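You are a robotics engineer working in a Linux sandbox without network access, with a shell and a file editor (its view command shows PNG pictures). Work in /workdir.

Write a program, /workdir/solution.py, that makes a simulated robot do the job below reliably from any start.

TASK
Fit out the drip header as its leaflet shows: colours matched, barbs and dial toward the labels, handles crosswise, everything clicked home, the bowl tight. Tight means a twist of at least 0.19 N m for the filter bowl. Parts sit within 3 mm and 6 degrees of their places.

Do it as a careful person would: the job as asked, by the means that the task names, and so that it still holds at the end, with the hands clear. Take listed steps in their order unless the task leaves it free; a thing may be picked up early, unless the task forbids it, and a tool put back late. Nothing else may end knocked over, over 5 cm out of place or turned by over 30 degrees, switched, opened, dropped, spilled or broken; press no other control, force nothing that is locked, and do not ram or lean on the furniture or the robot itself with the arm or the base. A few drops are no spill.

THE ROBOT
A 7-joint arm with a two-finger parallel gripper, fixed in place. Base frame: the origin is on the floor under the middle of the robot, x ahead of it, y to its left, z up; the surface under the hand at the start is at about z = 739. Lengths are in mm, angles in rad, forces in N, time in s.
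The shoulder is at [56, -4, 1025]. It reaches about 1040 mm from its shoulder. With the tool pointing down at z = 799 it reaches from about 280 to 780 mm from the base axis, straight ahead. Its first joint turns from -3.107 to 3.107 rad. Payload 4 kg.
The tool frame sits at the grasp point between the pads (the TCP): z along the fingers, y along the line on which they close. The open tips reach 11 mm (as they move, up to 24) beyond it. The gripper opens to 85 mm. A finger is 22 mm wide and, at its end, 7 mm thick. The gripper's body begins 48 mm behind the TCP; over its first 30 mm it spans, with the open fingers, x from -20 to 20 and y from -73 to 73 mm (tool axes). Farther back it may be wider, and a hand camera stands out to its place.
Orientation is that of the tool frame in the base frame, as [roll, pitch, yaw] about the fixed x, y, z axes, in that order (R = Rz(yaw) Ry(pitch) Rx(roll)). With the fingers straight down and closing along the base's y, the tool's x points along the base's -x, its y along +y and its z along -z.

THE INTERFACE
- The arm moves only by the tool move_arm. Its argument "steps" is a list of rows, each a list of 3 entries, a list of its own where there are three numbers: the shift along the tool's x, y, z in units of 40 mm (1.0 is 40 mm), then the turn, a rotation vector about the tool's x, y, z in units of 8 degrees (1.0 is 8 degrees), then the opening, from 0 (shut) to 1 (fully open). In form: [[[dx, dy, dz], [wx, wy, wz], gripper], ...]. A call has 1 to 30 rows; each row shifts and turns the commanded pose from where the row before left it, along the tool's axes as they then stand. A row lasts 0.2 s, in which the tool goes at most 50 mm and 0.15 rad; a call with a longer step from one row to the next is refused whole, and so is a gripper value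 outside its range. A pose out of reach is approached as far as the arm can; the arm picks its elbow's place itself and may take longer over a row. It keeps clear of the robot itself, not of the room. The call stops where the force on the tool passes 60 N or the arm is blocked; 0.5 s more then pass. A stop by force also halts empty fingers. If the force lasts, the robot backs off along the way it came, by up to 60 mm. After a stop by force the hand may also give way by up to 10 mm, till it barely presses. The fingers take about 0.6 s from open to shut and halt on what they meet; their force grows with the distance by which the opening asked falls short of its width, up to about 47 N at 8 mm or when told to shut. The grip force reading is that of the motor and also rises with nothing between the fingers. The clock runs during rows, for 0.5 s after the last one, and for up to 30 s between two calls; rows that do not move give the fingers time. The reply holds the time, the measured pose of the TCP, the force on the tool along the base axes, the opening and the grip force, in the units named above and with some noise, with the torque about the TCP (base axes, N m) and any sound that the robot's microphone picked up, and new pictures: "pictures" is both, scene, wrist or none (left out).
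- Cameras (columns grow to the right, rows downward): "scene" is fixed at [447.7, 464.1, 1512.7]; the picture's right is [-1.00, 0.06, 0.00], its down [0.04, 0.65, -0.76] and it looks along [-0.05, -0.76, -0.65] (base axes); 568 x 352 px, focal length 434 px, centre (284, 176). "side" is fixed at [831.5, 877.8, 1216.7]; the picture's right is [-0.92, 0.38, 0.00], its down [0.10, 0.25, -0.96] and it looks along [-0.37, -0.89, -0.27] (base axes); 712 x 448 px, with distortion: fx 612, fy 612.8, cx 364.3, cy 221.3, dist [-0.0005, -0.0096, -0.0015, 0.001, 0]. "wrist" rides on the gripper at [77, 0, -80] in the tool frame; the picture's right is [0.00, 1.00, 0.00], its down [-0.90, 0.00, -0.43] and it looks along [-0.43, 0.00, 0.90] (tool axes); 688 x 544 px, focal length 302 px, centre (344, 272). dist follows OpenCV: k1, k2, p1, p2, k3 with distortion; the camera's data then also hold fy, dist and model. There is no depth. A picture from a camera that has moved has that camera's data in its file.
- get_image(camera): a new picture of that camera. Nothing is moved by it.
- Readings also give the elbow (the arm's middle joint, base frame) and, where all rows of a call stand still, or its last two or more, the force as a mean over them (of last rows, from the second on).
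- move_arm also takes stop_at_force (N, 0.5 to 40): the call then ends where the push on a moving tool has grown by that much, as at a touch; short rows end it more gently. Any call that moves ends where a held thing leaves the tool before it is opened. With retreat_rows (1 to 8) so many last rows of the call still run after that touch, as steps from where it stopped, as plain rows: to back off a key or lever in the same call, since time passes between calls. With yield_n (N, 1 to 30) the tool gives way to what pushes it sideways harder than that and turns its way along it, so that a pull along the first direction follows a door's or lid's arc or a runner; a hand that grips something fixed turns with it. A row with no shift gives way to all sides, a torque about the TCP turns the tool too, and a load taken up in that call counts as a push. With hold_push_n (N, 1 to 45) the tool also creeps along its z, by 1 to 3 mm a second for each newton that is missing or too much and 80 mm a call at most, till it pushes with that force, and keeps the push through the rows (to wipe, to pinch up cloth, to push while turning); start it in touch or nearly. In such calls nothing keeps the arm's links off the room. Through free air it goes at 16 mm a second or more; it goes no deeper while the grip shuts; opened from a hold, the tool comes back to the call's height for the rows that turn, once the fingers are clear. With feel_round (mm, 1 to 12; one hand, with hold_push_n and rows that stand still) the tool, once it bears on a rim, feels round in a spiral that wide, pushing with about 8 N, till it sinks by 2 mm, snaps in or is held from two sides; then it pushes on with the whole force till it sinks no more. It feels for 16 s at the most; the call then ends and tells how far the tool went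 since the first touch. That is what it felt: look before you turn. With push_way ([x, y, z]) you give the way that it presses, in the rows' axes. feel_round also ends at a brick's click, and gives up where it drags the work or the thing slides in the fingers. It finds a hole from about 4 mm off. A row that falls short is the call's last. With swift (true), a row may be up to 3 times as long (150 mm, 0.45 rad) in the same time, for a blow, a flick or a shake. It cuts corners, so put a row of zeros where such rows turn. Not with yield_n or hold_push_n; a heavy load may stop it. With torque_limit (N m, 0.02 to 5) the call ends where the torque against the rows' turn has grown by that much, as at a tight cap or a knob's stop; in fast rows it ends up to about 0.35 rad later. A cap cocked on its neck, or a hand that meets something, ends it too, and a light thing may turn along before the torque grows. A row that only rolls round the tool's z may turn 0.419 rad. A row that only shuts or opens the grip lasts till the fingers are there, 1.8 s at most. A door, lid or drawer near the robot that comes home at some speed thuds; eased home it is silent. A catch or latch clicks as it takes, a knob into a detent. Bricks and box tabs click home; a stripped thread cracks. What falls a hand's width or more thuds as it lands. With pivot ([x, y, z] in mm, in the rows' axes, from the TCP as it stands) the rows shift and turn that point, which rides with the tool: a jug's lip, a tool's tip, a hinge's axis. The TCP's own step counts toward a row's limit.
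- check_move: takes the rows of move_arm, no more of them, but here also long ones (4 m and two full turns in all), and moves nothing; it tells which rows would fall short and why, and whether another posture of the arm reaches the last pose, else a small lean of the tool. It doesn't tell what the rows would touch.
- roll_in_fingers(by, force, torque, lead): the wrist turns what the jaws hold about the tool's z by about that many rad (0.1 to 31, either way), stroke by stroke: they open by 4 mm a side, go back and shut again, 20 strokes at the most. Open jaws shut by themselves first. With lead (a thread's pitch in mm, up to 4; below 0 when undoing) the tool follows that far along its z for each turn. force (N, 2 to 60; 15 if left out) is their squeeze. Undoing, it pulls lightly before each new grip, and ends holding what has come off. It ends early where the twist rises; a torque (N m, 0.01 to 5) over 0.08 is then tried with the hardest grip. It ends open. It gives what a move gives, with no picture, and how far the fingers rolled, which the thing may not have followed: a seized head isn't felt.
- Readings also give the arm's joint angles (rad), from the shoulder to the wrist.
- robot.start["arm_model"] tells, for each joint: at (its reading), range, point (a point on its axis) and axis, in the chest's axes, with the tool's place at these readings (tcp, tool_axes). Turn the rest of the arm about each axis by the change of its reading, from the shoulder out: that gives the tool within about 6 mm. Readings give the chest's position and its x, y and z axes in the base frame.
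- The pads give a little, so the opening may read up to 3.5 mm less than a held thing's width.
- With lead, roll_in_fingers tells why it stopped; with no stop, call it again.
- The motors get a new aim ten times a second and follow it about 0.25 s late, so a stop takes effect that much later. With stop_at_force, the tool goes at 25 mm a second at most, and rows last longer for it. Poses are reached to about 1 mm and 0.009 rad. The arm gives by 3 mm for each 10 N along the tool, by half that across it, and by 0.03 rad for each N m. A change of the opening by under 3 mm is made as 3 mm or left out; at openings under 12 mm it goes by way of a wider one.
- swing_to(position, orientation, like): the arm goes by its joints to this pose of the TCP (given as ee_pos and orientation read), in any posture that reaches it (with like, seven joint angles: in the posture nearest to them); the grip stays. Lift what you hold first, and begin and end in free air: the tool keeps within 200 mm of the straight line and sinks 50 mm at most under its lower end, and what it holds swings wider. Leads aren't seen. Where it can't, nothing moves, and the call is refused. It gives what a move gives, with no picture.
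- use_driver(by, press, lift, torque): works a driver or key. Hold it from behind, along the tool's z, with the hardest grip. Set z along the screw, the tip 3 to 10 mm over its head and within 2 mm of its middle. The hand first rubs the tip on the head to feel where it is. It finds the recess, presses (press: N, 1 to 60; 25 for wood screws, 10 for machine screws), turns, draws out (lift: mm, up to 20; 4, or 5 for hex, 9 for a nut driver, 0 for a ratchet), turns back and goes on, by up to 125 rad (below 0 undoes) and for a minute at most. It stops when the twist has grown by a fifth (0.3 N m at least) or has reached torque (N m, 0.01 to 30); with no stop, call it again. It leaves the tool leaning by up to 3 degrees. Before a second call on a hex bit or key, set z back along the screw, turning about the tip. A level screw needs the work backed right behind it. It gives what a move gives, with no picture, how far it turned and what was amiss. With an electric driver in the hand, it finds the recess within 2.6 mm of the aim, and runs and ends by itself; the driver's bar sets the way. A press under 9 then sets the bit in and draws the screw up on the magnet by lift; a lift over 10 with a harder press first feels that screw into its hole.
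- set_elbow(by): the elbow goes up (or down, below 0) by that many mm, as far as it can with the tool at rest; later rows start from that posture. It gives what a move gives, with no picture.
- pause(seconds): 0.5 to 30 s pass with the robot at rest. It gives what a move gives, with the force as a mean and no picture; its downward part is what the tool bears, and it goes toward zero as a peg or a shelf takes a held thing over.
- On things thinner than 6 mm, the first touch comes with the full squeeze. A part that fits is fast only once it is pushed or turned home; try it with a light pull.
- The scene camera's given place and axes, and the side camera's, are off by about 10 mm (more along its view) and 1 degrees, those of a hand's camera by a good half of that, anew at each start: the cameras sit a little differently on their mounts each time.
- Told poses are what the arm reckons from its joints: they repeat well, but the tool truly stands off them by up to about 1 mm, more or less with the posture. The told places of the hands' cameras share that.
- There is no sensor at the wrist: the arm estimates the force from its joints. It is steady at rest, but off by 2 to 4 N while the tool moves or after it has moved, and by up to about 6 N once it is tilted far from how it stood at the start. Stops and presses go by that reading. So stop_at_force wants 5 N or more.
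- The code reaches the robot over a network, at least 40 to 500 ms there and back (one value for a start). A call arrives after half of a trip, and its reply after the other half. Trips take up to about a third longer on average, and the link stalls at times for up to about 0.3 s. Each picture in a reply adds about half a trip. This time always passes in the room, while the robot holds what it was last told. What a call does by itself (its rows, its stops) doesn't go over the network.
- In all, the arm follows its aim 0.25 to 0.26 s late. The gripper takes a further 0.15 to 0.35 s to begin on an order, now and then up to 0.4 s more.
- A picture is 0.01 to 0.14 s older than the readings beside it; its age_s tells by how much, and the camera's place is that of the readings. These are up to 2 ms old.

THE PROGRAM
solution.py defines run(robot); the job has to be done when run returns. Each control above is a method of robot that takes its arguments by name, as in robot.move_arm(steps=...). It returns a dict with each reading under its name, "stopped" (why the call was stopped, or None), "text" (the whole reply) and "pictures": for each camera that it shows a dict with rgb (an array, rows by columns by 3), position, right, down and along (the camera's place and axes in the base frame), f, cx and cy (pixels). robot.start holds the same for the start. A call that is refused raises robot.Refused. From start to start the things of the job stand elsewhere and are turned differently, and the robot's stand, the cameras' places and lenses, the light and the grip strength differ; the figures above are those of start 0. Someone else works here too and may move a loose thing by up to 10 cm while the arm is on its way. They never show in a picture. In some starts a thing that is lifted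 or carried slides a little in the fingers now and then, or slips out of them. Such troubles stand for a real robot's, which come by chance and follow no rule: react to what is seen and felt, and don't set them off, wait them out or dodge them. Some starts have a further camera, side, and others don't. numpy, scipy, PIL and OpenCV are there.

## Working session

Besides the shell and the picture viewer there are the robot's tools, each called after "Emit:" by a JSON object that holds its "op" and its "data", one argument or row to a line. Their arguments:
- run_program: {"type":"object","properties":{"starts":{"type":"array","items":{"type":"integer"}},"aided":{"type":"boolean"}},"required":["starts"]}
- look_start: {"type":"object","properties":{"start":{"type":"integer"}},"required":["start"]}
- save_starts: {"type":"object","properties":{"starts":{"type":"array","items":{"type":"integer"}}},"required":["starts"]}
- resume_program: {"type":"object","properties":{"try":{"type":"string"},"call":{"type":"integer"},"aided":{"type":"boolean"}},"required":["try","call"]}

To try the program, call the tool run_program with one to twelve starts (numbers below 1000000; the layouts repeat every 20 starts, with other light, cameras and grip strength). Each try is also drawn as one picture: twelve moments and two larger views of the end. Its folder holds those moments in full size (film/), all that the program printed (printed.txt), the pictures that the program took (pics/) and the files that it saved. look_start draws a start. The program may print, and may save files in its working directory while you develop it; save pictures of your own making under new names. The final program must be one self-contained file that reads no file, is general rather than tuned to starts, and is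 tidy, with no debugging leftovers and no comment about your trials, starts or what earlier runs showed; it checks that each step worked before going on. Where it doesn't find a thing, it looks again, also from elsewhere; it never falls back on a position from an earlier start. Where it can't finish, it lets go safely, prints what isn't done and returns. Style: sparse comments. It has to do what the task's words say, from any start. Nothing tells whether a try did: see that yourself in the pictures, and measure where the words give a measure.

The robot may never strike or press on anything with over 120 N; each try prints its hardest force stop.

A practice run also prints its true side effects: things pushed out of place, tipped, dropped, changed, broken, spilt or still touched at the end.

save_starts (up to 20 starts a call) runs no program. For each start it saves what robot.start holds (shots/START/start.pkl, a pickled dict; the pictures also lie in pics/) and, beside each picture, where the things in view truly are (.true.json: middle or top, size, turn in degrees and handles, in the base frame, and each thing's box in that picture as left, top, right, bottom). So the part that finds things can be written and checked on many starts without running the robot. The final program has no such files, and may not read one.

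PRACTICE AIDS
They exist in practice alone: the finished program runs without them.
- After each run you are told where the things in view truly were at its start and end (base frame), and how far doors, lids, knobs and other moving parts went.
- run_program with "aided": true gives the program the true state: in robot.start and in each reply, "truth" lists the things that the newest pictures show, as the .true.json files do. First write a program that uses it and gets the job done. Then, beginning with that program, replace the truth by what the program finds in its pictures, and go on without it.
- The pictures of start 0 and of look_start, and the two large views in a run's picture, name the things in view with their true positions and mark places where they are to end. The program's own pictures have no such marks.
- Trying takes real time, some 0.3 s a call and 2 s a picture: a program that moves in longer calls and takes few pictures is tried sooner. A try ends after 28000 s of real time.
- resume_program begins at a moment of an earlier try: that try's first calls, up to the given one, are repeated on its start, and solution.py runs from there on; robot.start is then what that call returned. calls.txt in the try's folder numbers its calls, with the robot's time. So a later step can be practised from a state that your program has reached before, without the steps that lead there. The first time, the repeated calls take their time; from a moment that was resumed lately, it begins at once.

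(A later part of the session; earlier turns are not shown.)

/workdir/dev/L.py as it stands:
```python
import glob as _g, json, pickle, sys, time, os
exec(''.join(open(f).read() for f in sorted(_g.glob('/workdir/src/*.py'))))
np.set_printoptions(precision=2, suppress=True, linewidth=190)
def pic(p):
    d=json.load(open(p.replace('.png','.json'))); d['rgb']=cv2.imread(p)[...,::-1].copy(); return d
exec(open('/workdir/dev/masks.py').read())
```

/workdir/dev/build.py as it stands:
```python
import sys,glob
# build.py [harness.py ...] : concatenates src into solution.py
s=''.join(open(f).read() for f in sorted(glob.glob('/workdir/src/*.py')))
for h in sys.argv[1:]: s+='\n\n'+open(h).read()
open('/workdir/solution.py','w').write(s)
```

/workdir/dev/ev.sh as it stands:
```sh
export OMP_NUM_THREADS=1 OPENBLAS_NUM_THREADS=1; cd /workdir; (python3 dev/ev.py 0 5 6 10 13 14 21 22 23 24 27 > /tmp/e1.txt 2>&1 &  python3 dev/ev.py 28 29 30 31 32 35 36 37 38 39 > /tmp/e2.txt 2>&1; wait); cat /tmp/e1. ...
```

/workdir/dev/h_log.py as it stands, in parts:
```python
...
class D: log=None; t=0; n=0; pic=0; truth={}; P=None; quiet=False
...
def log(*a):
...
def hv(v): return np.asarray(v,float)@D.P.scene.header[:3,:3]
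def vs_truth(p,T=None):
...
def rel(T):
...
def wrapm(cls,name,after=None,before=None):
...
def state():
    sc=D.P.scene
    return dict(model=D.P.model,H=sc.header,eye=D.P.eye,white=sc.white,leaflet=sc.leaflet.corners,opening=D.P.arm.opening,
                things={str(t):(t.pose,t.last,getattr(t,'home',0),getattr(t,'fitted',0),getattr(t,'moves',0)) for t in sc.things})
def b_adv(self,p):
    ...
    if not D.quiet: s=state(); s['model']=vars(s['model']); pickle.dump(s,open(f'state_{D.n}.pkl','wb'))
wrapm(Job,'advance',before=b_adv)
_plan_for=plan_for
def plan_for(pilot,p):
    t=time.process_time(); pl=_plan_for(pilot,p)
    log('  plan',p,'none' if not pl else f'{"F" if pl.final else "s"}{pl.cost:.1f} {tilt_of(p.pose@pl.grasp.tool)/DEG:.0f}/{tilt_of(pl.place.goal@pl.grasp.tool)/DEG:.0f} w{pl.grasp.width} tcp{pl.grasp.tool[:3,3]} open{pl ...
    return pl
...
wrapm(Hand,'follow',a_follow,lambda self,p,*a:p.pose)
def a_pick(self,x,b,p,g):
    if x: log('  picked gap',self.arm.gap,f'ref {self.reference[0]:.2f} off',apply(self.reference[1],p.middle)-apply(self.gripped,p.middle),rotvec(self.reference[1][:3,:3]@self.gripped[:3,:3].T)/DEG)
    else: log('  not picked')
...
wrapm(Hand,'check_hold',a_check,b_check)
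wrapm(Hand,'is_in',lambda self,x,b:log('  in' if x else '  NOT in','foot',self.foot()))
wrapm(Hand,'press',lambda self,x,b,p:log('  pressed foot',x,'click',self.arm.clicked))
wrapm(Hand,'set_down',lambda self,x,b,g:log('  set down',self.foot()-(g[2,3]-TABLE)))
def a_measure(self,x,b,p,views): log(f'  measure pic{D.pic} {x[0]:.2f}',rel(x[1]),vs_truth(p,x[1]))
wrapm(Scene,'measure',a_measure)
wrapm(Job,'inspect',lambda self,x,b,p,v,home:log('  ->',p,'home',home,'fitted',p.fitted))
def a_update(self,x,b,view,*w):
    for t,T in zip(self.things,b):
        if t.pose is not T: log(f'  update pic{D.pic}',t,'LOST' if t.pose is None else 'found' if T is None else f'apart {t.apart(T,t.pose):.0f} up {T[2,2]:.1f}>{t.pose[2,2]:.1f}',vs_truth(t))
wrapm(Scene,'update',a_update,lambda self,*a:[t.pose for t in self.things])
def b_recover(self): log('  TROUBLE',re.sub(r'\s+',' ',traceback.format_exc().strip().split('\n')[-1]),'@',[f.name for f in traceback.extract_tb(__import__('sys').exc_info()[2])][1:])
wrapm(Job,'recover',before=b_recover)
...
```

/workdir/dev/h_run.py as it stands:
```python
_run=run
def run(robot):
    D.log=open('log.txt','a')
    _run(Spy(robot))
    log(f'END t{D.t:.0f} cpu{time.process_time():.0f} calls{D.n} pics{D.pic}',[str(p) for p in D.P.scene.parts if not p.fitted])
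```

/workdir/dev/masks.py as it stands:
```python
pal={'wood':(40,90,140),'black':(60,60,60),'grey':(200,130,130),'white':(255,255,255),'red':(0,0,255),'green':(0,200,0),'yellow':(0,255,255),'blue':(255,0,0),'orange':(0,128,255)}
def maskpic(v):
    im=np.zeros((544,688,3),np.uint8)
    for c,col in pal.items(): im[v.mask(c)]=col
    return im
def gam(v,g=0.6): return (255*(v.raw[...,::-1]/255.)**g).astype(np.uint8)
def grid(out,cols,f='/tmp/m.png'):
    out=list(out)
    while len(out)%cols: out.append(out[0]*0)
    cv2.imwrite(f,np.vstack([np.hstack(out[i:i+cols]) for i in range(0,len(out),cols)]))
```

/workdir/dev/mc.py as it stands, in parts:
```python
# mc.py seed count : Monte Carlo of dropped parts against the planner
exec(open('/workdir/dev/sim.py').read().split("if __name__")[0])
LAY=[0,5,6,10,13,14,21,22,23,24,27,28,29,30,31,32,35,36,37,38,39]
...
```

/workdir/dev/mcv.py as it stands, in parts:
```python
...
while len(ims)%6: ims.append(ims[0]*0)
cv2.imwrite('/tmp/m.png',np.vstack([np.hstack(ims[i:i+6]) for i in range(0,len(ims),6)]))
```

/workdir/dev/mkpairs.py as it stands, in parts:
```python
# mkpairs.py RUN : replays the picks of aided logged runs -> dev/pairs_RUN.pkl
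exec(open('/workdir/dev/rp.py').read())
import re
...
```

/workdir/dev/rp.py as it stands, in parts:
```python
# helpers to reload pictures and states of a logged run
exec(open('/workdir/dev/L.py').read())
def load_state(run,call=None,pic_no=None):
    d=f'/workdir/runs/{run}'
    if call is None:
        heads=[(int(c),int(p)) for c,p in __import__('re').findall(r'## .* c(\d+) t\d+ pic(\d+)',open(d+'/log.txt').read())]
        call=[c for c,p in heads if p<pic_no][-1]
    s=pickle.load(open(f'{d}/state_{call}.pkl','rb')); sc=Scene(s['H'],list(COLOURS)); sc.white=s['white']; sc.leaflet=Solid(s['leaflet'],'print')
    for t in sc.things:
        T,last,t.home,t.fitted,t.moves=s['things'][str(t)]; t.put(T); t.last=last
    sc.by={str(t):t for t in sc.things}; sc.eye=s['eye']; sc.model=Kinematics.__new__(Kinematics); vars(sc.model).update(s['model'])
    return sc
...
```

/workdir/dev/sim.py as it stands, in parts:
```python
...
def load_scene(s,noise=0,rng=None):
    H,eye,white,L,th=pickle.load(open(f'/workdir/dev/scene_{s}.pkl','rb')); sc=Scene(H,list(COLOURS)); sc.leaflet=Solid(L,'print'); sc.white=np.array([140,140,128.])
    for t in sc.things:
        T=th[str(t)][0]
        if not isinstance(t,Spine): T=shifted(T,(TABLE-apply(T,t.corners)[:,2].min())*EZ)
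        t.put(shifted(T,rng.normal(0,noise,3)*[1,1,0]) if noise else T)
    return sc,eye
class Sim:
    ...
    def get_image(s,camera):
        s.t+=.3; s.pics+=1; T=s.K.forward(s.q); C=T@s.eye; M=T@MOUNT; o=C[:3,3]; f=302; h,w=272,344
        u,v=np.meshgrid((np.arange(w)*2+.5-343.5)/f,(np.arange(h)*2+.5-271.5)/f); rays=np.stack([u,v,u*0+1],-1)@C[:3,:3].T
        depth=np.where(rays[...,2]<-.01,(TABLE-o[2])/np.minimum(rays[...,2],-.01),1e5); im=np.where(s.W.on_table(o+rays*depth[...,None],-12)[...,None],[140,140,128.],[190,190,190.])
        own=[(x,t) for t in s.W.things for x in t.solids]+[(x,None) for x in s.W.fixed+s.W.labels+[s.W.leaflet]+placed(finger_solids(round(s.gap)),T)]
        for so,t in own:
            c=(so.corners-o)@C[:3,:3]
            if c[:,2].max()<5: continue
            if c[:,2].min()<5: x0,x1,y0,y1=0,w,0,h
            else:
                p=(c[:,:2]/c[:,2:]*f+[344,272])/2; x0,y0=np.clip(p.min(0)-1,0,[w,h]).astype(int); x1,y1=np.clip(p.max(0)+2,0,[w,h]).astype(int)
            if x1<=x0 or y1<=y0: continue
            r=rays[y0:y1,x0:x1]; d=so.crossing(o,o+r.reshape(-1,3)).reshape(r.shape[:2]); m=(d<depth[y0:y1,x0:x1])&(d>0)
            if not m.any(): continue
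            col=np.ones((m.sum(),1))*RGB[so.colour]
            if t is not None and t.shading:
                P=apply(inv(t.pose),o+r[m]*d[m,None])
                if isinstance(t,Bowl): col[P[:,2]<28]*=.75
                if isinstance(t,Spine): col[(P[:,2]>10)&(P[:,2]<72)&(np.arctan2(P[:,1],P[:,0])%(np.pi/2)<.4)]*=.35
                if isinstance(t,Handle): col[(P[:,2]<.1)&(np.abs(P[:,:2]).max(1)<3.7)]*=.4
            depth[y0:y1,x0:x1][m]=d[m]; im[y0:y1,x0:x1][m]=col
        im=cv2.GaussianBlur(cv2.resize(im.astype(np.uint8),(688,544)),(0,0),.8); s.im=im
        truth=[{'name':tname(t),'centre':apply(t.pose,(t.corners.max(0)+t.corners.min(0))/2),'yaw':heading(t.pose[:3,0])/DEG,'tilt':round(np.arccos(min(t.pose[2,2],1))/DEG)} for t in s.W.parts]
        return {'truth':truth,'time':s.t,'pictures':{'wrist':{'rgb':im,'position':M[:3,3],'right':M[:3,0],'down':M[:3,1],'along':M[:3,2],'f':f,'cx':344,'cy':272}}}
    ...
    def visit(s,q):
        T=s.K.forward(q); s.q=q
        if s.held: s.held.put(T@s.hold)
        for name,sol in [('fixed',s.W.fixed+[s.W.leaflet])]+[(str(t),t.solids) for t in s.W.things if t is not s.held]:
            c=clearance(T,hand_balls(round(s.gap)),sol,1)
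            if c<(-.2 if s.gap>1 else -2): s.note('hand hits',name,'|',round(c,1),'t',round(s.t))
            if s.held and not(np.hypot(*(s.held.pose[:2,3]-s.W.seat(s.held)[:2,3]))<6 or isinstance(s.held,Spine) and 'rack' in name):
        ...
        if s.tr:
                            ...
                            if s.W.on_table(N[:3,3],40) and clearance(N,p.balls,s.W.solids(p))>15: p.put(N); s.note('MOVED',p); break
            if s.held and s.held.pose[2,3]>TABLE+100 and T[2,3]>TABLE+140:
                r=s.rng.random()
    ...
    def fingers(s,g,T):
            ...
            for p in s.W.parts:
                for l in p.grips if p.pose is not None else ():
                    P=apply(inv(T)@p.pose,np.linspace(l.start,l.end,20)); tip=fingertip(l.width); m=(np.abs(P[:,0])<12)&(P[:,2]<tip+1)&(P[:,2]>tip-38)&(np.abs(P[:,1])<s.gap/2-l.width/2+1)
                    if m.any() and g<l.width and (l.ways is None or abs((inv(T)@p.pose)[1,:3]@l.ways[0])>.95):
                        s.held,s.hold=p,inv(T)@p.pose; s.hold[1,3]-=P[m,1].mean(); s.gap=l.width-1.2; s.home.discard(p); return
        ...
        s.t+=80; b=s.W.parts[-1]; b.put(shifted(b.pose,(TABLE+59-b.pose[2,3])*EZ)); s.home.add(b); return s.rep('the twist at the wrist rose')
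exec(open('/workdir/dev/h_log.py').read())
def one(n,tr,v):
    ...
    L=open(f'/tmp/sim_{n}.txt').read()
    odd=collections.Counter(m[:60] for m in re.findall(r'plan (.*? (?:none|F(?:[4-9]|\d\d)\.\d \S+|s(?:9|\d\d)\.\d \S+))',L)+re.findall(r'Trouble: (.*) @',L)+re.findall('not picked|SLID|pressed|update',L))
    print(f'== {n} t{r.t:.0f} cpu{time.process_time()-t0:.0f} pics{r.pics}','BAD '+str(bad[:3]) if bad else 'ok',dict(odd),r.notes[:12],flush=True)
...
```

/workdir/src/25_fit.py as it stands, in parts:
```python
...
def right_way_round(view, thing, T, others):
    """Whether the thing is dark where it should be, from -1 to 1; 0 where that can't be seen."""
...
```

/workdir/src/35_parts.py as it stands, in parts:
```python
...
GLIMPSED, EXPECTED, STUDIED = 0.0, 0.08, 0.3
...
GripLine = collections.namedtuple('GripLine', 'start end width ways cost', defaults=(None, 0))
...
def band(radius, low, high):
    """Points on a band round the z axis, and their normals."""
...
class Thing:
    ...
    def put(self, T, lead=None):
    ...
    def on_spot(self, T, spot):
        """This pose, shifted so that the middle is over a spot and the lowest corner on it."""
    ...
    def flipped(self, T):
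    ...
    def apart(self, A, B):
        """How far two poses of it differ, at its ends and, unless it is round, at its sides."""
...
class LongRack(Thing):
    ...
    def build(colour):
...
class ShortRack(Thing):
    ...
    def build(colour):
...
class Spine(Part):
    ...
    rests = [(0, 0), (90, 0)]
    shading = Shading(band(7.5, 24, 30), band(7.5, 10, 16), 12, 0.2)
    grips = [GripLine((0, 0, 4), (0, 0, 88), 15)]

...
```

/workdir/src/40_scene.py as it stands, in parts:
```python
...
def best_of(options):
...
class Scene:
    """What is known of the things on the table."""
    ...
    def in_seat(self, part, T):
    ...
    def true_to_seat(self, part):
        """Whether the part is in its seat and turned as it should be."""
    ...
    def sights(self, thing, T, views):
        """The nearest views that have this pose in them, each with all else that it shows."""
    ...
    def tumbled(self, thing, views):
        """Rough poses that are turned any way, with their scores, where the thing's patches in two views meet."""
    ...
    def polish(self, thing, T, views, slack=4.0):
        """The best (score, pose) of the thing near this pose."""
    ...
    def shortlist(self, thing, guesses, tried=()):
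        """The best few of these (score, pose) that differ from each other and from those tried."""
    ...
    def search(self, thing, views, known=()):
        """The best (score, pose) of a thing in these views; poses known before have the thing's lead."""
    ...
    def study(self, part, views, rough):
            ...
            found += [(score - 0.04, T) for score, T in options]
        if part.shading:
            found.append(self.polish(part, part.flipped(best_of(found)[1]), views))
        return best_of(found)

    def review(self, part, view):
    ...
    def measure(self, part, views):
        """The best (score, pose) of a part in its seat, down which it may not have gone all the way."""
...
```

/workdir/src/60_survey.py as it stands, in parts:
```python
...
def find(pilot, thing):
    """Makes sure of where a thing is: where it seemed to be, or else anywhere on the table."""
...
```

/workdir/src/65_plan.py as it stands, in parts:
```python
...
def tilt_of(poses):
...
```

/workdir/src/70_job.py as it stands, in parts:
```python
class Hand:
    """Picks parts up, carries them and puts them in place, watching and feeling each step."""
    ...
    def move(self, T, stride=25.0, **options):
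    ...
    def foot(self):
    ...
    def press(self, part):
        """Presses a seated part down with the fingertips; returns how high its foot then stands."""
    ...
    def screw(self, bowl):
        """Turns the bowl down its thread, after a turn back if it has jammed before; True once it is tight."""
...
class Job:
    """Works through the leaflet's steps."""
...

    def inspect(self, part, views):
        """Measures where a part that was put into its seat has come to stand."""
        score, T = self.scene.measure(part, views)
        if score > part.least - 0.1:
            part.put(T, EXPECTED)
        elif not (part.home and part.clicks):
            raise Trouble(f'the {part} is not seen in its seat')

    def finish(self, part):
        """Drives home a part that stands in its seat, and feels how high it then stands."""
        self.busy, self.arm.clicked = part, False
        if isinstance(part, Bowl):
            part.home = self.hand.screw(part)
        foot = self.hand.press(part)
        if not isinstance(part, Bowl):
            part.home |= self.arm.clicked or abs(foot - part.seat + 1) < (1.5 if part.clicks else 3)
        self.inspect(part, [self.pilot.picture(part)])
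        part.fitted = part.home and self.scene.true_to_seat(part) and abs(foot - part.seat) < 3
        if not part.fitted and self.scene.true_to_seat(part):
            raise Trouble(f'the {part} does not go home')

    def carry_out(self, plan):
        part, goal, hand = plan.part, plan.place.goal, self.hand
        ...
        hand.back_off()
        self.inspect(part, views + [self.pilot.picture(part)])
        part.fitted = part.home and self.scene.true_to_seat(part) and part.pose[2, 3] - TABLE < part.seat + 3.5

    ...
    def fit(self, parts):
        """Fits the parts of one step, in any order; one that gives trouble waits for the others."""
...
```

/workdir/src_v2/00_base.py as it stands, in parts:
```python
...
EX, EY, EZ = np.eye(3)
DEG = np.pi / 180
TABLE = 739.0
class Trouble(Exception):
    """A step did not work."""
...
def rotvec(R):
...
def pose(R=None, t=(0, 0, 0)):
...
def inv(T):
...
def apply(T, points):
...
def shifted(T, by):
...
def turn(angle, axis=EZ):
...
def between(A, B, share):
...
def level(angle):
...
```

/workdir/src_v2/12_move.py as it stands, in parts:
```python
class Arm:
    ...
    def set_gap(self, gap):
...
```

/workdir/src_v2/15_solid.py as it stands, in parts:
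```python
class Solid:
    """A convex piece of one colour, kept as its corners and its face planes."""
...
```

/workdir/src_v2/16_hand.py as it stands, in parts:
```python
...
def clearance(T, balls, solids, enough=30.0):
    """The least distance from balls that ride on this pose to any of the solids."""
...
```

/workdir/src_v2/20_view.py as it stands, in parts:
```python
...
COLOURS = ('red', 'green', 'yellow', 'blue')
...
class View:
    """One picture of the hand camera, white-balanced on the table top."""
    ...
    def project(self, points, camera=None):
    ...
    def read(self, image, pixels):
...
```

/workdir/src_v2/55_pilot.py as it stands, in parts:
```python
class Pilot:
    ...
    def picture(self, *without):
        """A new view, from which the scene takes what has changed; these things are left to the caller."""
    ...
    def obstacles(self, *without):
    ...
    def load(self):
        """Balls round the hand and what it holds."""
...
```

```bash
cd /workdir; python3 - <<'EOF'
f='dev/h_log.py'
s=open(f).read()
def cut(a,b,new):
    global s
    i=s.index(a); j=s.index(b,i); s=s[:i]+new+s[j:]
s=s.replace("getattr(t,'moves',0)) for t","getattr(t,'moves',0),t.lead) for t")
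s=s.replace("tilt_of(p.pose@pl.grasp.tool)","tilt_of(p.pose@pl.grasp.approach)")
cut("def a_pick","wrapm(Hand,'is_in'","""def a_pick(self,x,b,p,g): log(f'  picked gap {self.arm.gap} edges {len(self.imprint.points)}' if x else '  not picked')
wrapm(Hand,'pick',a_pick)
def a_imp(self,x,b,view):
    p=D.P.held
    log(f'  hold pic{D.pic} score {x[0]:.2f}','' if x[1] is self.hold else f'SLID {apply(x[1],p.middle)-apply(self.hold,p.middle)} {rotvec(x[1][:3,:3]@self.hold[:3,:3].T)/DEG}',vs_truth(p,view.tool@x[1]))
wrapm(Imprint,'find',a_imp)
wrapm(Hand,'sweep',before=lambda self,p,T,st:log('  SWEEP',p,hv(st),'tilt',tilt_of(T)/DEG))
_study=study
def study(pilot,t):
    a,c,T0=D.pic,time.process_time(),t.pose; _study(pilot,t)
    log(f'  STUDY {t} pic{a+1}-{D.pic} t{D.t:.0f} cpu{time.process_time()-c:.0f}',getattr(D,'st',''),'LOST' if t.pose is None else f'{rel(t.pose)} up{t.pose[2,2]:.2f} apart {t.apart(T0,t.pose):.0f}',vs_truth(t,T0 if t.pose is None else None)); D.st=''
wrapm(Scene,'study',lambda self,x,b,p,v,r:setattr(D,'st',f'{r[0]:.2f}>{x[0]:.2f}'))
""")
s=s.replace("lambda self,x,b:log('  in'","lambda self,x,b,g:log('  in'")
s=s.replace("wrapm(Hand,'set_down',lambda self,x,b,g:log('  set down',self.foot()-(g[2,3]-TABLE)))","wrapm(Hand,'let_go',before=lambda self,T,o:log('  let go',self.foot()-(T[2,3]-TABLE)))")
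s=s.replace("wrapm(Job,'inspect',lambda self,x,b,p,v,home:log('  ->',p,'home',home,'fitted',p.fitted))\n","")
s=s.replace("wrapm(Job,'advance',before=b_adv)","wrapm(Job,'advance',lambda self,x,b,p:log('  ->',p,'home',p.home,'fitted',p.fitted) if p.home else None,b_adv)")
cut("def a_update","def b_recover","""def a_update(self,x,b,view,*w):
    for t,(T,l) in zip(self.things,b):
        if t.pose is not T or t.lead!=l: log(f'  update pic{D.pic}',t,'DOUBT' if t.pose is T else 'found' if T is None else f'apart {t.apart(T,t.pose):.0f} up {T[2,2]:.1f}>{t.pose[2,2]:.1f}',vs_truth(t))
wrapm(Scene,'update',a_update,lambda self,*a:[(t.pose,t.lead) for t in self.things])
""")
open(f,'w').write(s)
f='dev/rp.py'; s=open(f).read()
s=s.replace("T,last,t.home,t.fitted,t.moves=s['things'][str(t)]; t.put(T); t.last=last","T,last,t.home,t.fitted,t.moves,*l=s['things'][str(t)]; t.put(T,l[0] if l else EXPECTED); t.last=last"); open(f,'w').write(s)
f='dev/sim.py'; s=open(f).read()
s=s.replace("(P[:,2]>10)&(P[:,2]<72)","(P[:,2]>20)&(P[:,2]<80)").replace("if noise else T)","if noise else T,EXPECTED)")
s=s.replace("'not picked|SLID|pressed|update'","'not picked|SLID|pressed|update|STUDY|SWEEP|LOST'")
s=s.replace("for l in p.grips if p.pose is not None else ():","for l in p.grips+([GripLine(p.middle-7*EX,p.middle+7*EX,p.height,[EZ])] if p.end_face else []) if p.pose is not None else ():")
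s=s.replace("abs((inv(T)@p.pose)[1,:3]@l.ways[0])>.95","max(abs((inv(T)@p.pose)[1,:3]@w) for w in l.ways)>.95")
open(f,'w').write(s)
EOF
export OMP_NUM_THREADS=1 OPENBLAS_NUM_THREADS=1; (timeout 550 python3 dev/sim.py -t 0 5 > /tmp/s1.txt 2>&1 & timeout 550 python3 dev/sim.py -t 6 10 > /tmp/s2.txt 2>&1; wait); cut -c1-700 /tmp/s1.txt /tmp/s2.txt
```

```text
== 0 t1068 cpu86 pics192 BAD ['disc pack', 'bowl'] {'it has slipped out of the fingers': 1, 'the disc pack is not seen in its seat': 1, 'the disc pack is nowhere to be seen': 3, 'update': 3, 'SLID': 2, 'STUDY': 5, 'LOST': 1} ['MOVED blue cartridge', 'MOVED blue tap', 'MOVED gauge', 'DROPPED disc pack', 'hand hits spine | -5.8 t 808', 'hand hits fixed | -0.8 t 808', 'hand hits spine | -11.8 t 808', 'hand hits fixed | -3.7 t 808', 'hand hits spine | -17.8 t 808', 'hand hits fixed | -3.7 t 808', 'hand hits spine | -23.7 t 808', 'hand hits fixed | -7.6 t 809']
/workdir/dev/sim.py:46: RuntimeWarning: invalid value encountered in arccos
  truth=[{'name':tname(t),'centre':apply(t.pose,(t.corners.max(0)+t.corners.min(0))/2),'yaw':heading(t.pose[:3,0])/DEG,'tilt':round(np.arccos(min(t.pose[2,2],1))/DEG)} for t in s.W.parts]
Traceback (most recent call last):
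  File "/workdir/dev/sim.py", line 138, in one
    with contextlib.redirect_stdout(open(os.devnull,'w')): Job(P).do()
                                                           ~~~~~~~~~^^
  File "<string>", line 35, in new
  File "<string>", line 2138, in do
  File "<string>", line 2124, in fit
  File "<string>", line 35, in new
  File "<string>", line 2080, in advance
  File "<string>", line 2046, in carry_out
  File "<string>", line 35, in new
  File "<string>", line 1842, in pick
  File "<string>", line 1406, in picture
  File "<string>", line 20, in call
  File "/workdir/dev/sim.py", line 46, in get_image
    truth=[{'name':tname(t),'centre':apply(t.pose,(t.corners.max(0)+t.corners.min(0))/2),'yaw':heading(t.pose[:3,0])/DEG,'tilt':round(np.arccos(min(t.pose[2,2],1))/DEG)} for t in s.W.parts]
                                                                                                                                ~~~~~^^^^^^^^^^^^^^^^^^^^^^^^^^^^^^^^^^^
ValueError: cannot convert float NaN to integer
== 5 t635 cpu56 pics105 BAD ['red handle', 'gauge', 'spine'] {'the arm stopped on its way: the held thing left the tool': 1, 'the red handle is not seen in its seat': 1, 'STUDY': 2, 'SLID': 5} ['DROPPED blue cartridge', 'SLID red tap', 'SLID green tap', 'DROPPED red handle']
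== 6 t910 cpu64 pics132 ok {'not picked': 1, 'STUDY': 1, 'SLID': 3, 'pressed': 2} ['MOVED red cartridge']
== 10 t2519 cpu91 pics169 ok {'the bowl is not seen in its seat': 8, 'update': 2, 'STUDY': 10, 'SLID': 2, 'pressed': 9} ['MOVED green cartridge', 'MOVED blue handle', 'SLID bowl']
```

```bash
cd /workdir; sed -i 's/np.arccos(min(t.pose\[2,2\],1))/np.arccos(np.clip(t.pose[2,2],-1,1))/' dev/sim.py; grep -A22 -m1 "^## disc pack" /tmp/sim_0.txt | cut -c1-200; echo; grep -A14 "DROPPED red handle" /tmp/sim_5.txt | cut -c1-200; echo;  grep -A26 -m1 "^## bowl" /tmp/sim_10.txt | cut -c1-200
```

```text
## disc pack c439 t698 pic117 cpu65
  plan disc pack F0.6 0/0 w36 tcp[ 0.   0.  42.7] open54 up1.00 cpu0.6
  hover pic118 moved [ 1.6 -0.2 -0. ] apart 1.6 score 0.94 [err [-0.  0. -0.] true [ 120.3 -218.1   32.5] yaw 137 tilt 0] 
  down pic119 moved [ 0.1 -0.1 -0. ] apart 0.1 score 0.95 [err [ 0. -0. -0.] true [ 120.3 -218.1   32.5] yaw 137 tilt 0] 
  picked gap 34.8 edges 233
  hold pic121 score 0.83  [err [ 0. -0.  0.] true [ -0.   0. 207.] yaw 166 tilt 0]
   ! DROPPED disc pack
    c455 t718 ('stop_at_force', 8) foot [  0.  -0. 142.] F [0 0 0] gap 0 
  TROUBLE Trouble: it has slipped out of the fingers @ ['new', 'advance', 'carry_out', 'enter', 'lower']
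  let go 72.0
## disc pack c457 t722 pic121 cpu68
  STUDY disc pack pic122-125 t740 cpu3 0.97>0.97 [ 149.  -148.5   18.4] rv[ 57.  -84.8 -84.2] up0.00 apart 217 [err [-0.  0.  0.] true [ 119.2 -136.8   18.5] yaw 69 tilt 90]
  plan disc pack s4.2 45/45 w36 tcp[ 0.1  8.7 40.7] open54 up0.00 cpu0.8
  hover pic126 moved [ 0.1  0.  -0.1] apart 0.5 score 0.93 [err [ 0.1  0.  -0.1] true [ 119.2 -136.8   18.5] yaw 69 tilt 90] 
  down pic127 moved [-0.1 -0.   0.1] apart 0.3 score 0.94 [err [ 0.  -0.  -0.1] true [ 119.2 -136.8   18.5] yaw 69 tilt 90] 
  picked gap 34.8 edges 227
  hold pic129 score 1.00  [err [ 0.1 -0.  -0. ] true [ 100.  -180.2   82.5] yaw -106 tilt 180]
    c479 t773 ('stop_at_force', 7) foot [ 100.  -180.     0.5] F [0 0 0] gap 34.8 
  let go -0.0
## disc pack c482 t777 pic129 cpu73
  plan disc pack F0.5 0/0 w36 tcp[ 0.   0.  42.7] open54 up1.00 cpu0.5
  hover pic130 moved [ 0.  -0.1  0. ] apart 0.1 score 0.94 [err [ 0.1 -0.1 -0.1] true [  99.9 -180.    32.6] yaw -106 tilt 180] 
  down pic131 moved [-0.1  0.1  0. ] apart 0.2 score 0.95 [err [-0.  -0.  -0.1] true [  99.9 -180.    32.6] yaw -106 tilt 180] 

   ! DROPPED red handle
    c287 t475 ('hold_push_n', 20) foot [132.   -0.  112.1] F [0 0 0] gap 0 
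  let go 0.1
  measure pic76 -0.48 [131.9  -0.2 104.8] rv[ -0.   -0.  179.1] [err [ -49.6 -103.7  104.6] true [181.5 103.5   8.6] yaw 92 tilt 180]
  TROUBLE Trouble: the red handle is not seen in its seat @ ['new', 'advance', 'carry_out', 'inspect']
## green handle c292 t479 pic76 cpu133
  STUDY red handle pic77-80 t499 cpu3 1.06>1.06 [181.5 103.5  17.1] rv[ 130.  -124.5    0.1] up-1.00 apart 173 [err [-0.  0.  0.] true [181.5 103.5   8.6] yaw 92 tilt 180]
  plan green handle F1.7 0/0 w16 tcp[ 0.   0.  28.9] open34 up1.00 cpu0.1
  hover pic81 moved [-0.7 -0.4 -0. ] apart 0.8 score 0.93 [err [-0.4 -0.4  0. ] true [535.7  23.4   8.6] yaw -140 tilt 0] 
  down pic82 moved [ 0.6  0.6 -0. ] apart 0.8 score 0.94 [err [ 0.2  0.2 -0. ] true [535.7  23.4   8.6] yaw -140 tilt 0] 
  picked gap 14.8 edges 181
  hold pic84 score 0.83  [err [-0.3  0.  -0. ] true [196.3  -0.  169.5] yaw -0 tilt 0]
    c316 t522 ('stop_at_force', 8) foot [196.   -0.  112.1] F [0 0 0] gap 14.8 
  in foot 112.0
    c317 t524 ('hold_push_n', 20) foot [196.   -0.  112.1] F [0 0 0] gap 14.8 

## bowl c455 t754 pic122 cpu125
  plan bowl s7.0 13/15 w50 tcp[-1.  14.7 60.1] open68 up-0.04 cpu1.5
  hover pic123 moved [-0.7  1.1 -0.1] apart 1.3 score 1.02 [err [ 0.1 -0.  -0.1] true [ 43.2 101.8  26.9] yaw -133 tilt 92] 
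  down pic124 moved [-0.1 -0.  -0. ] apart 0.2 score 0.93 [err [-0.  -0.  -0.2] true [ 43.2 101.8  26.9] yaw -133 tilt 92] 
  picked gap 48.8 edges 292
   ! SLID bowl
  hold pic126 score 0.59 SLID [-1.7  0.   3.2] [-0.  -2.9 -0. ] [err [0.1 0.2 0.1] true [ 107.3 -167.5   75.2] yaw -30 tilt 93]
    c472 t780 ('stop_at_force', 7) foot [ 133.8 -121.5   28.1] F [0 0 0] gap 48.8 
  let go 0.0
## bowl c475 t784 pic126 cpu128
  plan bowl s4.0 45/45 w50 tcp[ 0.   7.2 77.6] open68 up0.00 cpu0.6
  hover pic127 moved [ 0.  -0.1 -0.3] apart 0.5 score 1.02 [err [ 0.1  0.1 -0.1] true [ 106.9 -168.1   28. ] yaw -30 tilt 90] 
  down pic128 moved [-0.1 -0.   0. ] apart 0.2 score 1.03 [err [ 0.   0.  -0.1] true [ 106.9 -168.1   28. ] yaw -30 tilt 90] 
  picked gap 48.8 edges 258
  hold pic130 score 0.81  [err [ 0.  0. -0.] true [ 100.2 -180.1  103.6] yaw 150 tilt 0]
    c490 t820 ('stop_at_force', 7) foot [ 100.  -180.     0.1] F [0 0 0] gap 48.8 
  let go -0.0
## bowl c493 t824 pic130 cpu130
  plan bowl F1.6 15/15 w50 tcp[-2.7  0.  66.5] open68 up1.00 cpu1.3
  hover pic131 moved [-0. -0. -0.] apart 0.0 score 0.94 [err [ 0.  0. -0.] true [ 100.  -180.1   53.6] yaw 150 tilt 0] 
  down pic132 moved [-0. -0. -0.] apart 0.0 score 0.94 [err [-0.  0. -0.] true [ 100.  -180.1   53.6] yaw 150 tilt 0] 
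  picked gap 48.8 edges 226
  hold pic134 score 0.53  [err [-0.  0.  0.] true [  0.   -0.  228.5] yaw 135 tilt 0]
    c510 t852 ('stop_at_force', 8) foot [ 0.  -0.  67.1] F [0 0 0] gap 48.8 
    c511 t853 ('stop_at_force', 9) foot [ 0.  -0.  67.1] F [0 0 0] gap 48.8 
  in foot 67.5
  let go 0.1
```

```bash
cd /workdir; python3 - <<'EOF'
f='src/70_job.py'
s=open(f).read()
def cut(a,b,new):
    global s
    i=s.index(a); j=s.index(b,i); s=s[:i]+new+s[j:]
cut("    def inspect(self","    def carry_out(self",'''    def inspect(self, part, views):
        """Measures where a part has come to stand in its seat; False if it isn't seen there."""
        score, T = self.scene.measure(part, views)
        if seen := score > part.least - 0.1:
            part.put(T, EXPECTED)
        return seen

    def finish(self, part):
        """Drives home a part that stands in its seat, and feels how high it then stands."""
        self.busy, self.arm.clicked = part, False
        if isinstance(part, Bowl):
            part.home = self.hand.screw(part)
        high = self.hand.press(part) - part.seat
        if not isinstance(part, Bowl):
            part.home |= self.arm.clicked or high < (0.5 if part.clicks else 2)
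        if not (part.home and -3.5 < high < 2.5):
            raise Trouble(f'the {part} does not go home')
        if part.turns:
            self.inspect(part, [self.pilot.picture(part)])
        part.fitted = self.scene.true_to_seat(part)

''')
s=s.replace('''        self.inspect(part, views + [self.pilot.picture(part)])
''','''        if not (self.inspect(part, views + [self.pilot.picture(part)]) or part.home and part.clicks):
            raise Trouble(f'the {part} is not seen in its seat')
''')
open(f,'w').write(s)
f='dev/sim.py'; s=open(f).read()
s=s.replace("        if s.held: s.held.put(T@s.hold)\n","        if isinstance(s.held,(Pack,Cartridge)) and (T@s.hold)[2,2]<-.5: s.hold=s.held.flipped(s.hold)\n        if s.held: s.held.put(T@s.hold)\n")
s=s.replace("if s.held and s.held.pose[2,3]>TABLE+100 and T[2,3]>TABLE+140:","if s.held and s.held.pose[2,3]>TABLE+100 and T[2,3]>TABLE+140 and not s.W.in_seat(s.held,s.held.pose):")
s=s.replace("r<.002","r<.004").replace("r<.006","r<.008")
open(f,'w').write(s)
EOF
export OMP_NUM_THREADS=1 OPENBLAS_NUM_THREADS=1; (timeout 570 python3 dev/sim.py -t 0 5 13 14 > /tmp/s1.txt 2>&1 & timeout 570 python3 dev/sim.py -t 10 21 22 23 > /tmp/s2.txt 2>&1; wait); cut -c1-600 /tmp/s1.txt /tmp/s2.txt
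```

```text
== 0 t910 cpu74 pics133 ok {'update': 3, 'SLID': 3, 'STUDY': 3, 'pressed': 1} ['MOVED blue cartridge', 'MOVED blue tap', 'MOVED gauge', 'SLID spine']
== 5 t1007 cpu76 pics148 ok {'the arm stopped on its way: the held thing left the tool': 3, 'STUDY': 4, 'not picked': 1, 'SLID': 3, 'pressed': 1} ['DROPPED blue cartridge', 'DROPPED red tap', 'MOVED green tap', 'DROPPED green tap', 'SLID blue handle', 'SLID bowl']
== 13 t1121 cpu78 pics160 ok {'blue handle none': 1, 'the arm stopped: the held thing left the tool': 1, 'not picked': 2, 'STUDY': 4, 'update': 1, 'SLID': 2, 'pressed': 1} ['MOVED red cartridge', 'MOVED yellow cartridge', 'MOVED green handle', 'DROPPED green handle']
== 14 t1065 cpu71 pics151 ok {'green handle F4.4 15/15': 1, 'yellow handle s9.6 15/15': 1, 'yellow handle s9.5 45/45': 1, 'the arm stopped on its way: the held thing left the tool': 1, 'not picked': 2, 'STUDY': 4, 'SLID': 5, 'update': 1, 'pressed': 1} ['MOVED red cartridge', 'SLID green cartridge', 'MOVED bowl', 'SLID green tap', 'SLID red handle', 'MOVED green handle', 'DROPPED yellow handle']
== 10 t959 cpu61 pics136 ok {'update': 2, 'STUDY': 2, 'SLID': 2, 'pressed': 1} ['MOVED green cartridge', 'MOVED blue handle', 'SLID bowl']
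== 21 t921 cpu67 pics132 ok {'update': 2, 'STUDY': 2, 'SLID': 4, 'pressed': 1} ['MOVED red tap', 'SLID red tap', 'MOVED bowl', 'SLID bowl']
== 22 t949 cpu58 pics138 ok {'SLID': 3, 'not picked': 1, 'STUDY': 1, 'pressed': 1} ['MOVED yellow tap']
== 23 t959 cpu72 pics136 ok {'SLID': 2, 'update': 2, 'STUDY': 2, 'pressed': 1} ['MOVED red tap', 'MOVED green handle']
```

```bash
cd /workdir; cat dev/ev.py; timeout 570 sh dev/ev.sh | cut -c1-260
```

```text
# search evaluation on the survey data
exec(open('/workdir/dev/ds.py').read())
def mk(s,H,vs):
    sc=Scene(H,list(COLOURS))
    for v in vs: v.balance(sc)
    sc.white=np.median([v.white for v in vs],0)
    for v in vs: v.balance(sc)
    L=find_leaflet(vs,H); sc.leaflet=LEAFLET.at(L); return sc
def ev(s):
    H,eye,vs,near,th=get(s)
    sc=mk(s,H,vs); line=[]; t0=time.process_time()
    for p in sc.things:
        p.score,T=sc.search(p,vs)
        if p.score>p.least: p.put(T)
    for p in sc.things:
        if p.pose is None: line.append(f'{p} MISSING {p.score:.2f}'); continue
        if p.score<p.least+.1: line.append(f'{p} low {p.score:.2f}')
        if p in sc.racks: continue
        tr=th.get(tname(p)); 
        e=np.linalg.norm(centre(p)-tr['centre']) if tr else -1
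        if e>2.5 or e<0: line.append(f"{p} e{e:.1f} t{round(np.arccos(p.pose[2,2])/DEG)}/{tr and tr['tilt']}")
    pickle.dump((H,eye,sc.white,sc.leaflet.corners,{str(p):(p.pose,) for p in sc.things}),open(f'/workdir/dev/scene_{s}.pkl','wb'))
    print(s,f'{time.process_time()-t0:.0f}s','; '.join(line),flush=True)
if __name__=='__main__':
    for s in (list(map(int,sys.argv[1:])) or S): ev(s)
0 23s 
5 29s 
6 21s 
10 27s 
13 19s 
14 22s 
21 30s 
22 29s red tap e5.2 t92/90
23 26s disc pack e2.5 t0/0; green tap e2.5 t89/90
24 23s 
27 26s 
28 27s 
29 28s spine e2.8 t0/0
30 29s 
31 34s yellow tap e15.9 t90/90
32 34s 
35 31s 
36 29s 
37 25s 
38 32s green tap e2.8 t91/90; yellow cartridge e2.6 t0/0
39 28s 
```

```bash
cd /workdir; grep -h LOOK runs/009_start*/log.txt | uniq -c; python3 -c "
import pickle
d=pickle.load(open('dev/drop_0.pkl','rb')); print(type(d), len(d)); print([type(x) for x in d]); print([ (type(y)) for y in d[0]] if isinstance(d[0],(list,tuple)) else '')
"; ls runs/009_start0/pics | head -30; grep -n "drop_" dev/*.py | head
```

```text
      3 LOOK red cartridge [65.0, -278.0, 746.0] -48.0 90
      3 LOOK green handle [49.0, -369.0, 747.0] -97.0 85
      3 LOOK spine [477.0, 182.0, 746.0] 180.0 90
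      3 LOOK red cartridge [401.0, 232.0, 746.0] -5.0 90
      3 LOOK disc pack [340.0, -287.0, 756.0] 166.0 90
      3 LOOK yellow handle [269.0, -328.0, 747.0] -154.0 0
      3 LOOK blue handle [381.0, -154.0, 747.0] 28.0 85
      3 LOOK spine [392.0, -194.0, 747.0] -110.0 90
<class 'list'> 6
[<class 'tuple'>, <class 'tuple'>, <class 'tuple'>, <class 'tuple'>, <class 'tuple'>, <class 'tuple'>]
[<class 'str'>, <class 'str'>, <class 'numpy.ndarray'>]
000_scene.json
000_scene.png
000_side.json
000_side.png
000_wrist.json
000_wrist.png
003_wrist.json
003_wrist.png
006_wrist.json
006_wrist.png
010_wrist.json
010_wrist.png
014_wrist.json
014_wrist.png
020_wrist.json
020_wrist.png
023_wrist.json
023_wrist.png
027_wrist.json
027_wrist.png
031_wrist.json
031_wrist.png
033_wrist.json
033_wrist.png
037_wrist.json
037_wrist.png
041_wrist.json
041_wrist.png
045_wrist.json
045_wrist.png
```

```bash
cd /workdir; cat > /tmp/st.py <<'EOF'
exec(open('/workdir/dev/L.py').read())
import re
for s in (0,5,13,14):
    d=pickle.load(open(f'/workdir/dev/drop_{s}.pkl','rb')); H,eye,white,L,th=pickle.load(open(f'/workdir/dev/scene_{s}.pkl','rb'))
    looks=[l for l in open(f'/workdir/runs/009_start{s}/log.txt') if l.startswith('LOOK')]
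    for k in (0,3):
        sc=Scene(H,list(COLOURS)); sc.leaflet=Solid(L,'print'); sc.white=white
        for t in sc.things: t.put(th[str(t)][0],EXPECTED)
        if s==0 and k==0: print(d[0][:2])
        name=d[k][0]; p=[t for t in sc.things if str(t)==name][0]
        vs=[View(pic(x[1] if x[1].startswith('/') else '/workdir/'+x[1]),85,eye,sc) for x in d[k:k+3]]
        c=np.array(eval(re.search(r'\[.*\]',looks[k]).group()))
        p.put(p.on_spot(np.eye(4),c*[1,1,0]+[40,30,TABLE]),GLIMPSED); t0=time.process_time()
        out=[]
        for n in (1,2,3):
            r=sc.search(p,vs[:n],[p.pose]); p.put(r[1] if r[0]>.15 else p.pose); out.append(f'{r[0]:.2f}')
        t1=time.process_time(); r2=sc.study(p,vs,r); t2=time.process_time()
        g=sc.shortlist(p,sc.tumbled(p,vs)); t3=time.process_time()
        o=[sc.polish(p,sc.polish(p,T@turn(.05,EX),vs,8.)[1],vs) for T in g]; b=best_of(o)
        cen=(p.corners.max(0)+p.corners.min(0))/2
        print(s,name,out,f'{r2[0]:.2f}',apply(r2[1],cen)-c,f'tilt {np.arccos(np.clip(r2[1][2,2],-1,1))/DEG:.0f}',looks[k].split()[-1],f'flip {sc.polish(p,p.flipped(r2[1]),vs)[0]:.2f}',f'| tumbled {len(g)} {b[0]:.2f}',b[1] is not None and apply(b[1],cen)-c,b[1] is not None and round(np.arccos(np.clip(b[1][2,2],-1,1))/DEG),f'cpu {t1-t0:.1f} {t2-t1:.1f} {t3-t2:.1f}')
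EOF
OMP_NUM_THREADS=1 python3 /tmp/st.py
```

```text
('runs/009_start0/pics/023_wrist.png', 'red cartridge')Traceback (most recent call last):
  File "/tmp/st.py", line 10, in <module>
    name=d[k][0]; p=[t for t in sc.things if str(t)==name][0]
                    ~~~~~~~~~~~~~~~~~~~~~~~~~~~~~~~~~~~~~~^^^
IndexError: list index out of range
```

```bash
cd /workdir; sed -i "s/name=d\[k\]\[0\]/name=d[k][1]/; s/pic(x\[1\] if x\[1\].startswith('\/') else '\/workdir\/'+x\[1\])/pic('\/workdir\/'+x[0])/" /tmp/st.py; OMP_NUM_THREADS=1 python3 /tmp/st.py
```

```text
('runs/009_start0/pics/023_wrist.png', 'red cartridge')
0 red cartridge ['0.92', '0.94', '0.93'] 0.93 [ 0.68  0.31 -0.49] tilt 90 90 flip 0.92 | tumbled 8 0.93 [ 0.74  0.25 -0.86] 88 cpu 0.5 0.0 0.2
0 green handle ['0.85', '0.90', '0.89'] 0.89 [ 0.93  1.09 -0.75] tilt 86 85 flip 0.86 | tumbled 8 0.89 [ 0.93  1.09 -0.75] 86 cpu 0.9 0.1 0.7
5 blue handle ['0.82', '0.93', '0.89'] 0.89 [ 0.29  1.26 -0.18] tilt 86 85 flip 0.86 | tumbled 8 0.89 [ 0.3   1.33 -0.06] 89 cpu 0.9 0.1 0.7
5 spine ['0.80', '0.90', '0.85'] 0.85 [ 0.11  0.46 -0.36] tilt 90 90 flip 0.81 | tumbled 4 0.86 [ 0.13  0.46 -0.34] 90 cpu 1.3 1.1 0.3
13 spine ['0.76', '0.82', '0.89'] 0.90 [0.23 0.29 0.32] tilt 90 90 flip 0.66 | tumbled 3 0.88 [0.19 0.37 0.55] 90 cpu 2.1 0.2 0.7
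13 red cartridge ['0.93', '0.94', '0.94'] 0.94 [-0.26  0.08  0.04] tilt 89 90 flip 0.94 | tumbled 8 0.94 [-0.26  0.08  0.03] 89 cpu 0.4 0.0 0.2
14 disc pack ['0.83', '0.92', '0.93'] 0.93 [ 0.46  0.01 -0.19] tilt 89 90 flip 0.93 | tumbled 8 0.93 [ 0.45 -0.01 -0.05] 89 cpu 0.6 0.1 0.4
14 yellow handle ['0.71', '0.82', '0.81'] 0.82 [-0.16 -0.18  0.07] tilt 0 0 flip 0.72 | tumbled 8 0.82 [-0.24 -0.08  0.21] 2 cpu 0.9 1.8 0.7
```

```bash
cd /workdir; cat > /tmp/st2.py <<'EOF'
exec(open('/workdir/dev/L.py').read())
import re
rows=[]
for s,k in ((0,3),(5,0),(5,3),(13,0)):
    d=pickle.load(open(f'/workdir/dev/drop_{s}.pkl','rb')); H,eye,white,L,th=pickle.load(open(f'/workdir/dev/scene_{s}.pkl','rb'))
    looks=[l for l in open(f'/workdir/runs/009_start{s}/log.txt') if l.startswith('LOOK')]
    sc=Scene(H,list(COLOURS)); sc.leaflet=Solid(L,'print'); sc.white=white
    for t in sc.things: t.put(th[str(t)][0],EXPECTED)
    name=d[k][1]; p=[t for t in sc.things if str(t)==name][0]
    vs=[View(pic('/workdir/'+x[0]),85,eye,sc) for x in d[k:k+3]]
    c=np.array(eval(re.search(r'\[.*\]',looks[k]).group()))
    p.put(p.on_spot(np.eye(4),c*[1,1,0]+[40,30,TABLE]),GLIMPSED)
    r=sc.search(p,vs,[p.pose]); p.put(r[1]); T=sc.study(p,vs,r)[1]; F=sc.polish(p,p.flipped(T),vs)[1]
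    print(s,name,[(round(float(right_way_round(v,p,T,[])),2),round(float(right_way_round(v,p,F,[])),2),round(np.linalg.norm(v.origin-p.last))) for v in vs])
    ims=[]
    for v in vs:
        u=v.project(p.last); R=int(p.radius*1.3*v.f/np.linalg.norm(v.origin-p.last)); z=150/R
        im=cv2.warpAffine(gam(v,.7),np.array([[z,0,150-u[0]*z],[0,z,150-u[1]*z]]),(300,300),flags=cv2.INTER_CUBIC)
        f=(v.project(T[:3,3])-u)*z+150; cv2.circle(im,tuple(f.astype(int)),3,(255,0,255),1); ims.append(im)
    rows.append(np.hstack(ims))
cv2.imwrite('/tmp/m.png',np.vstack(rows))
EOF
OMP_NUM_THREADS=1 python3 /tmp/st2.py
```

```text
0 green handle [(0.0, -0.9, 197), (0.0, 0.0, 197), (0.0, 0.0, 196)]
5 blue handle [(0.0, 0.0, 196), (1.0, 0.0, 196), (0.0, 0.0, 197)]
5 spine [(1.0, -0.32, 196), (1.0, -0.91, 196), (0.68, 0.78, 197)]
13 spine [(-0.65, -0.92, 196), (1.0, 0.13, 195), (1.0, 0.86, 196)]
```

View /tmp/m.png

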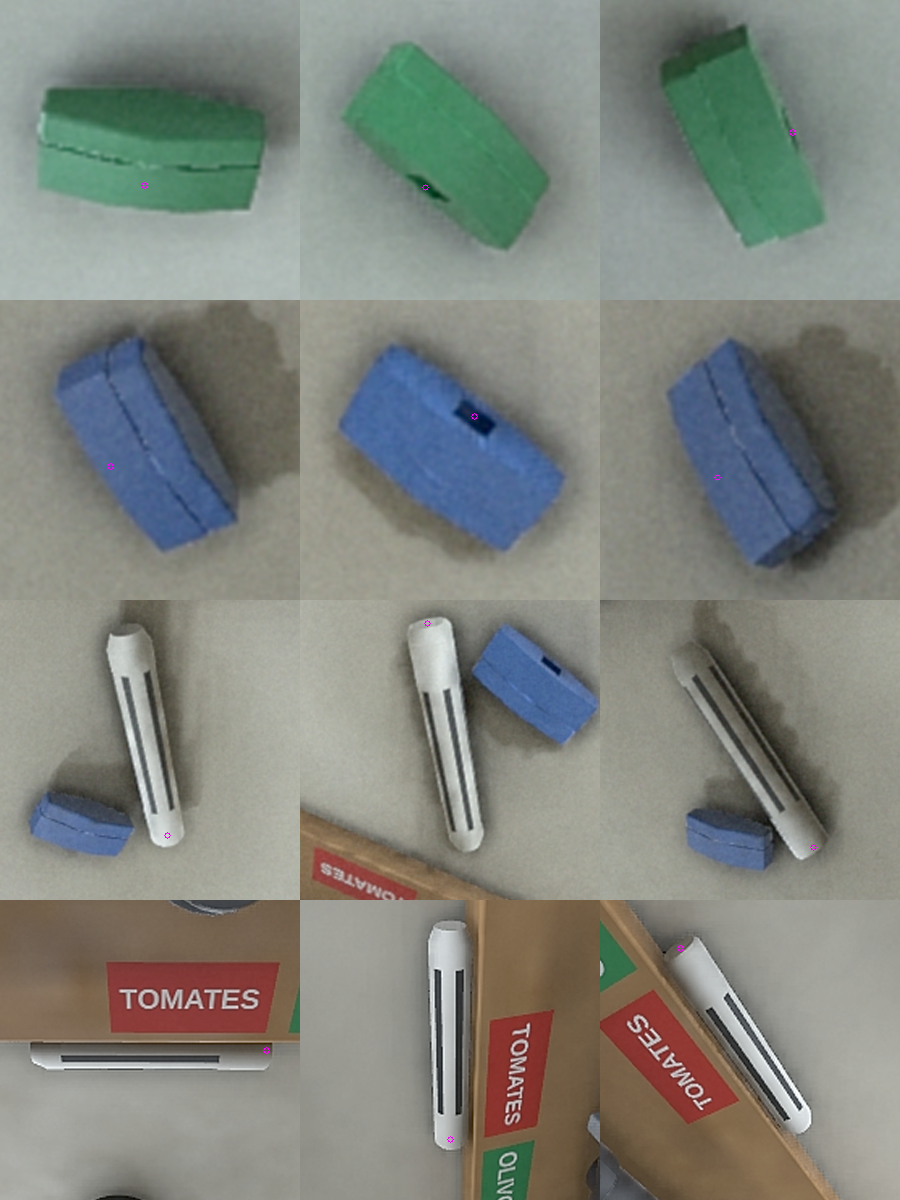

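```bash
cd /workdir; python3 - <<'EOF'
def sub(f,a,b,n=1):
    s=open(f).read(); assert s.count(a)>=1,(f,a); s=s.replace(a,b) if n==0 else s.replace(a,b,n); open(f,'w').write(s)
sub('src/35_parts.py','band(7.5, 24, 30), band(7.5, 10, 16), 12, 0.2','band(7.5, 23, 28), band(7.5, 13.5, 18), 12, 0.2')
sub('src/40_scene.py','''        if part.shading:
            found.append(self.polish(part, part.flipped(best_of(found)[1]), views))
        return best_of(found)
''','''        best = best_of(found)
        either_way = [best, self.polish(part, part.flipped(best[1]), views)] if part.shading else [best]
        return max(either_way, key=lambda way: way[0] + 0.05 * sum(
            right_way_round(view, part, way[1], others) for view, others in self.sights(part, way[1], views)))
''')
EOF
OMP_NUM_THREADS=1 python3 /tmp/st2.py; OMP_NUM_THREADS=1 python3 /tmp/st.py | grep spine
```

```text
0 green handle [(0.0, -0.9, 197), (0.0, 0.0, 197), (0.0, 0.0, 196)]
5 blue handle [(0.0, 0.0, 196), (1.0, 0.0, 196), (0.0, 0.0, 197)]
5 spine [(1.0, -0.99, 196), (1.0, -0.9, 196), (0.99, -0.97, 197)]
13 spine [(-0.62, -0.9, 196), (1.0, -0.93, 195), (1.0, 0.94, 196)]
5 spine ['0.80', '0.90', '0.86'] 0.86 [ 0.11  0.46 -0.36] tilt 90 90 flip 0.74 | tumbled 4 0.85 [ 0.13  0.46 -0.34] 90 cpu 0.8 0.1 0.2
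13 spine ['0.76', '0.82', '0.89'] 0.90 [0.23 0.29 0.32] tilt 90 90 flip 0.62 | tumbled 3 0.88 [0.19 0.37 0.55] 90 cpu 1.9 0.1 0.5
```

```bash
cd /workdir; cat > dev/h_drop.py <<'EOF'
N=int(os.getcwd().split('start')[-1].split('_')[0]); RNG=np.random.default_rng(N); DROPPED=set()
def do(self):
    log(f'surveyed t{D.t:.0f} missing',[str(t) for t in self.scene.things if t.pose is None])
    cols=COLOURS[N%3:N%3+(1 if N%2 else 2)]; rest=(Spine,Pack,Bowl) if N%2 else (Gauge,)
    for thing in self.scene.things:
        with contextlib.suppress(Trouble): find(self.pilot,thing)
    for _, parts in itertools.groupby(self.scene.parts, type):
        self.fit([p for p in parts if p.colour in cols or isinstance(p,rest)])
Job.do=do
TRIES=9
_carry=Hand.carry
def carry(self,goal):
    p=self.pilot.held
    if p in DROPPED or (not self.scene.in_seat(p,goal) and RNG.random()<.6): return _carry(self,goal)
    DROPPED.add(p); mode=RNG.choice(3,p=[.3,.55,.15])
    if mode: _carry(self,goal)
    for k in range(20*(mode==1)):
        T=shifted(self.arm.tool,10*EZ+level(RNG.uniform(0,6.3))*RNG.uniform(12,70))
        if all(clearance(between(self.arm.tool,T,s),self.pilot.load(),self.pilot.obstacles(p))>8 for s in (.5,1)): self.move(T); break
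    log('  INJECTED drop mode',mode,rel(self.arm.tool@self.pilot.hold))
    self.arm.set_gap(min(self.grasp.width+15,85)); self.arm.set_gap(0)
    raise Trouble('practice drop')
Hand.carry=carry
EOF
python3 dev/build.py dev/h_log.py dev/h_drop.py dev/h_run.py; mkdir -p /tmp/x_start1; cd /tmp/x_start1; python3 -c "
import sys; sys.path.insert(0,'/workdir'); import solution; print(solution.N)"
```

```text
1
```

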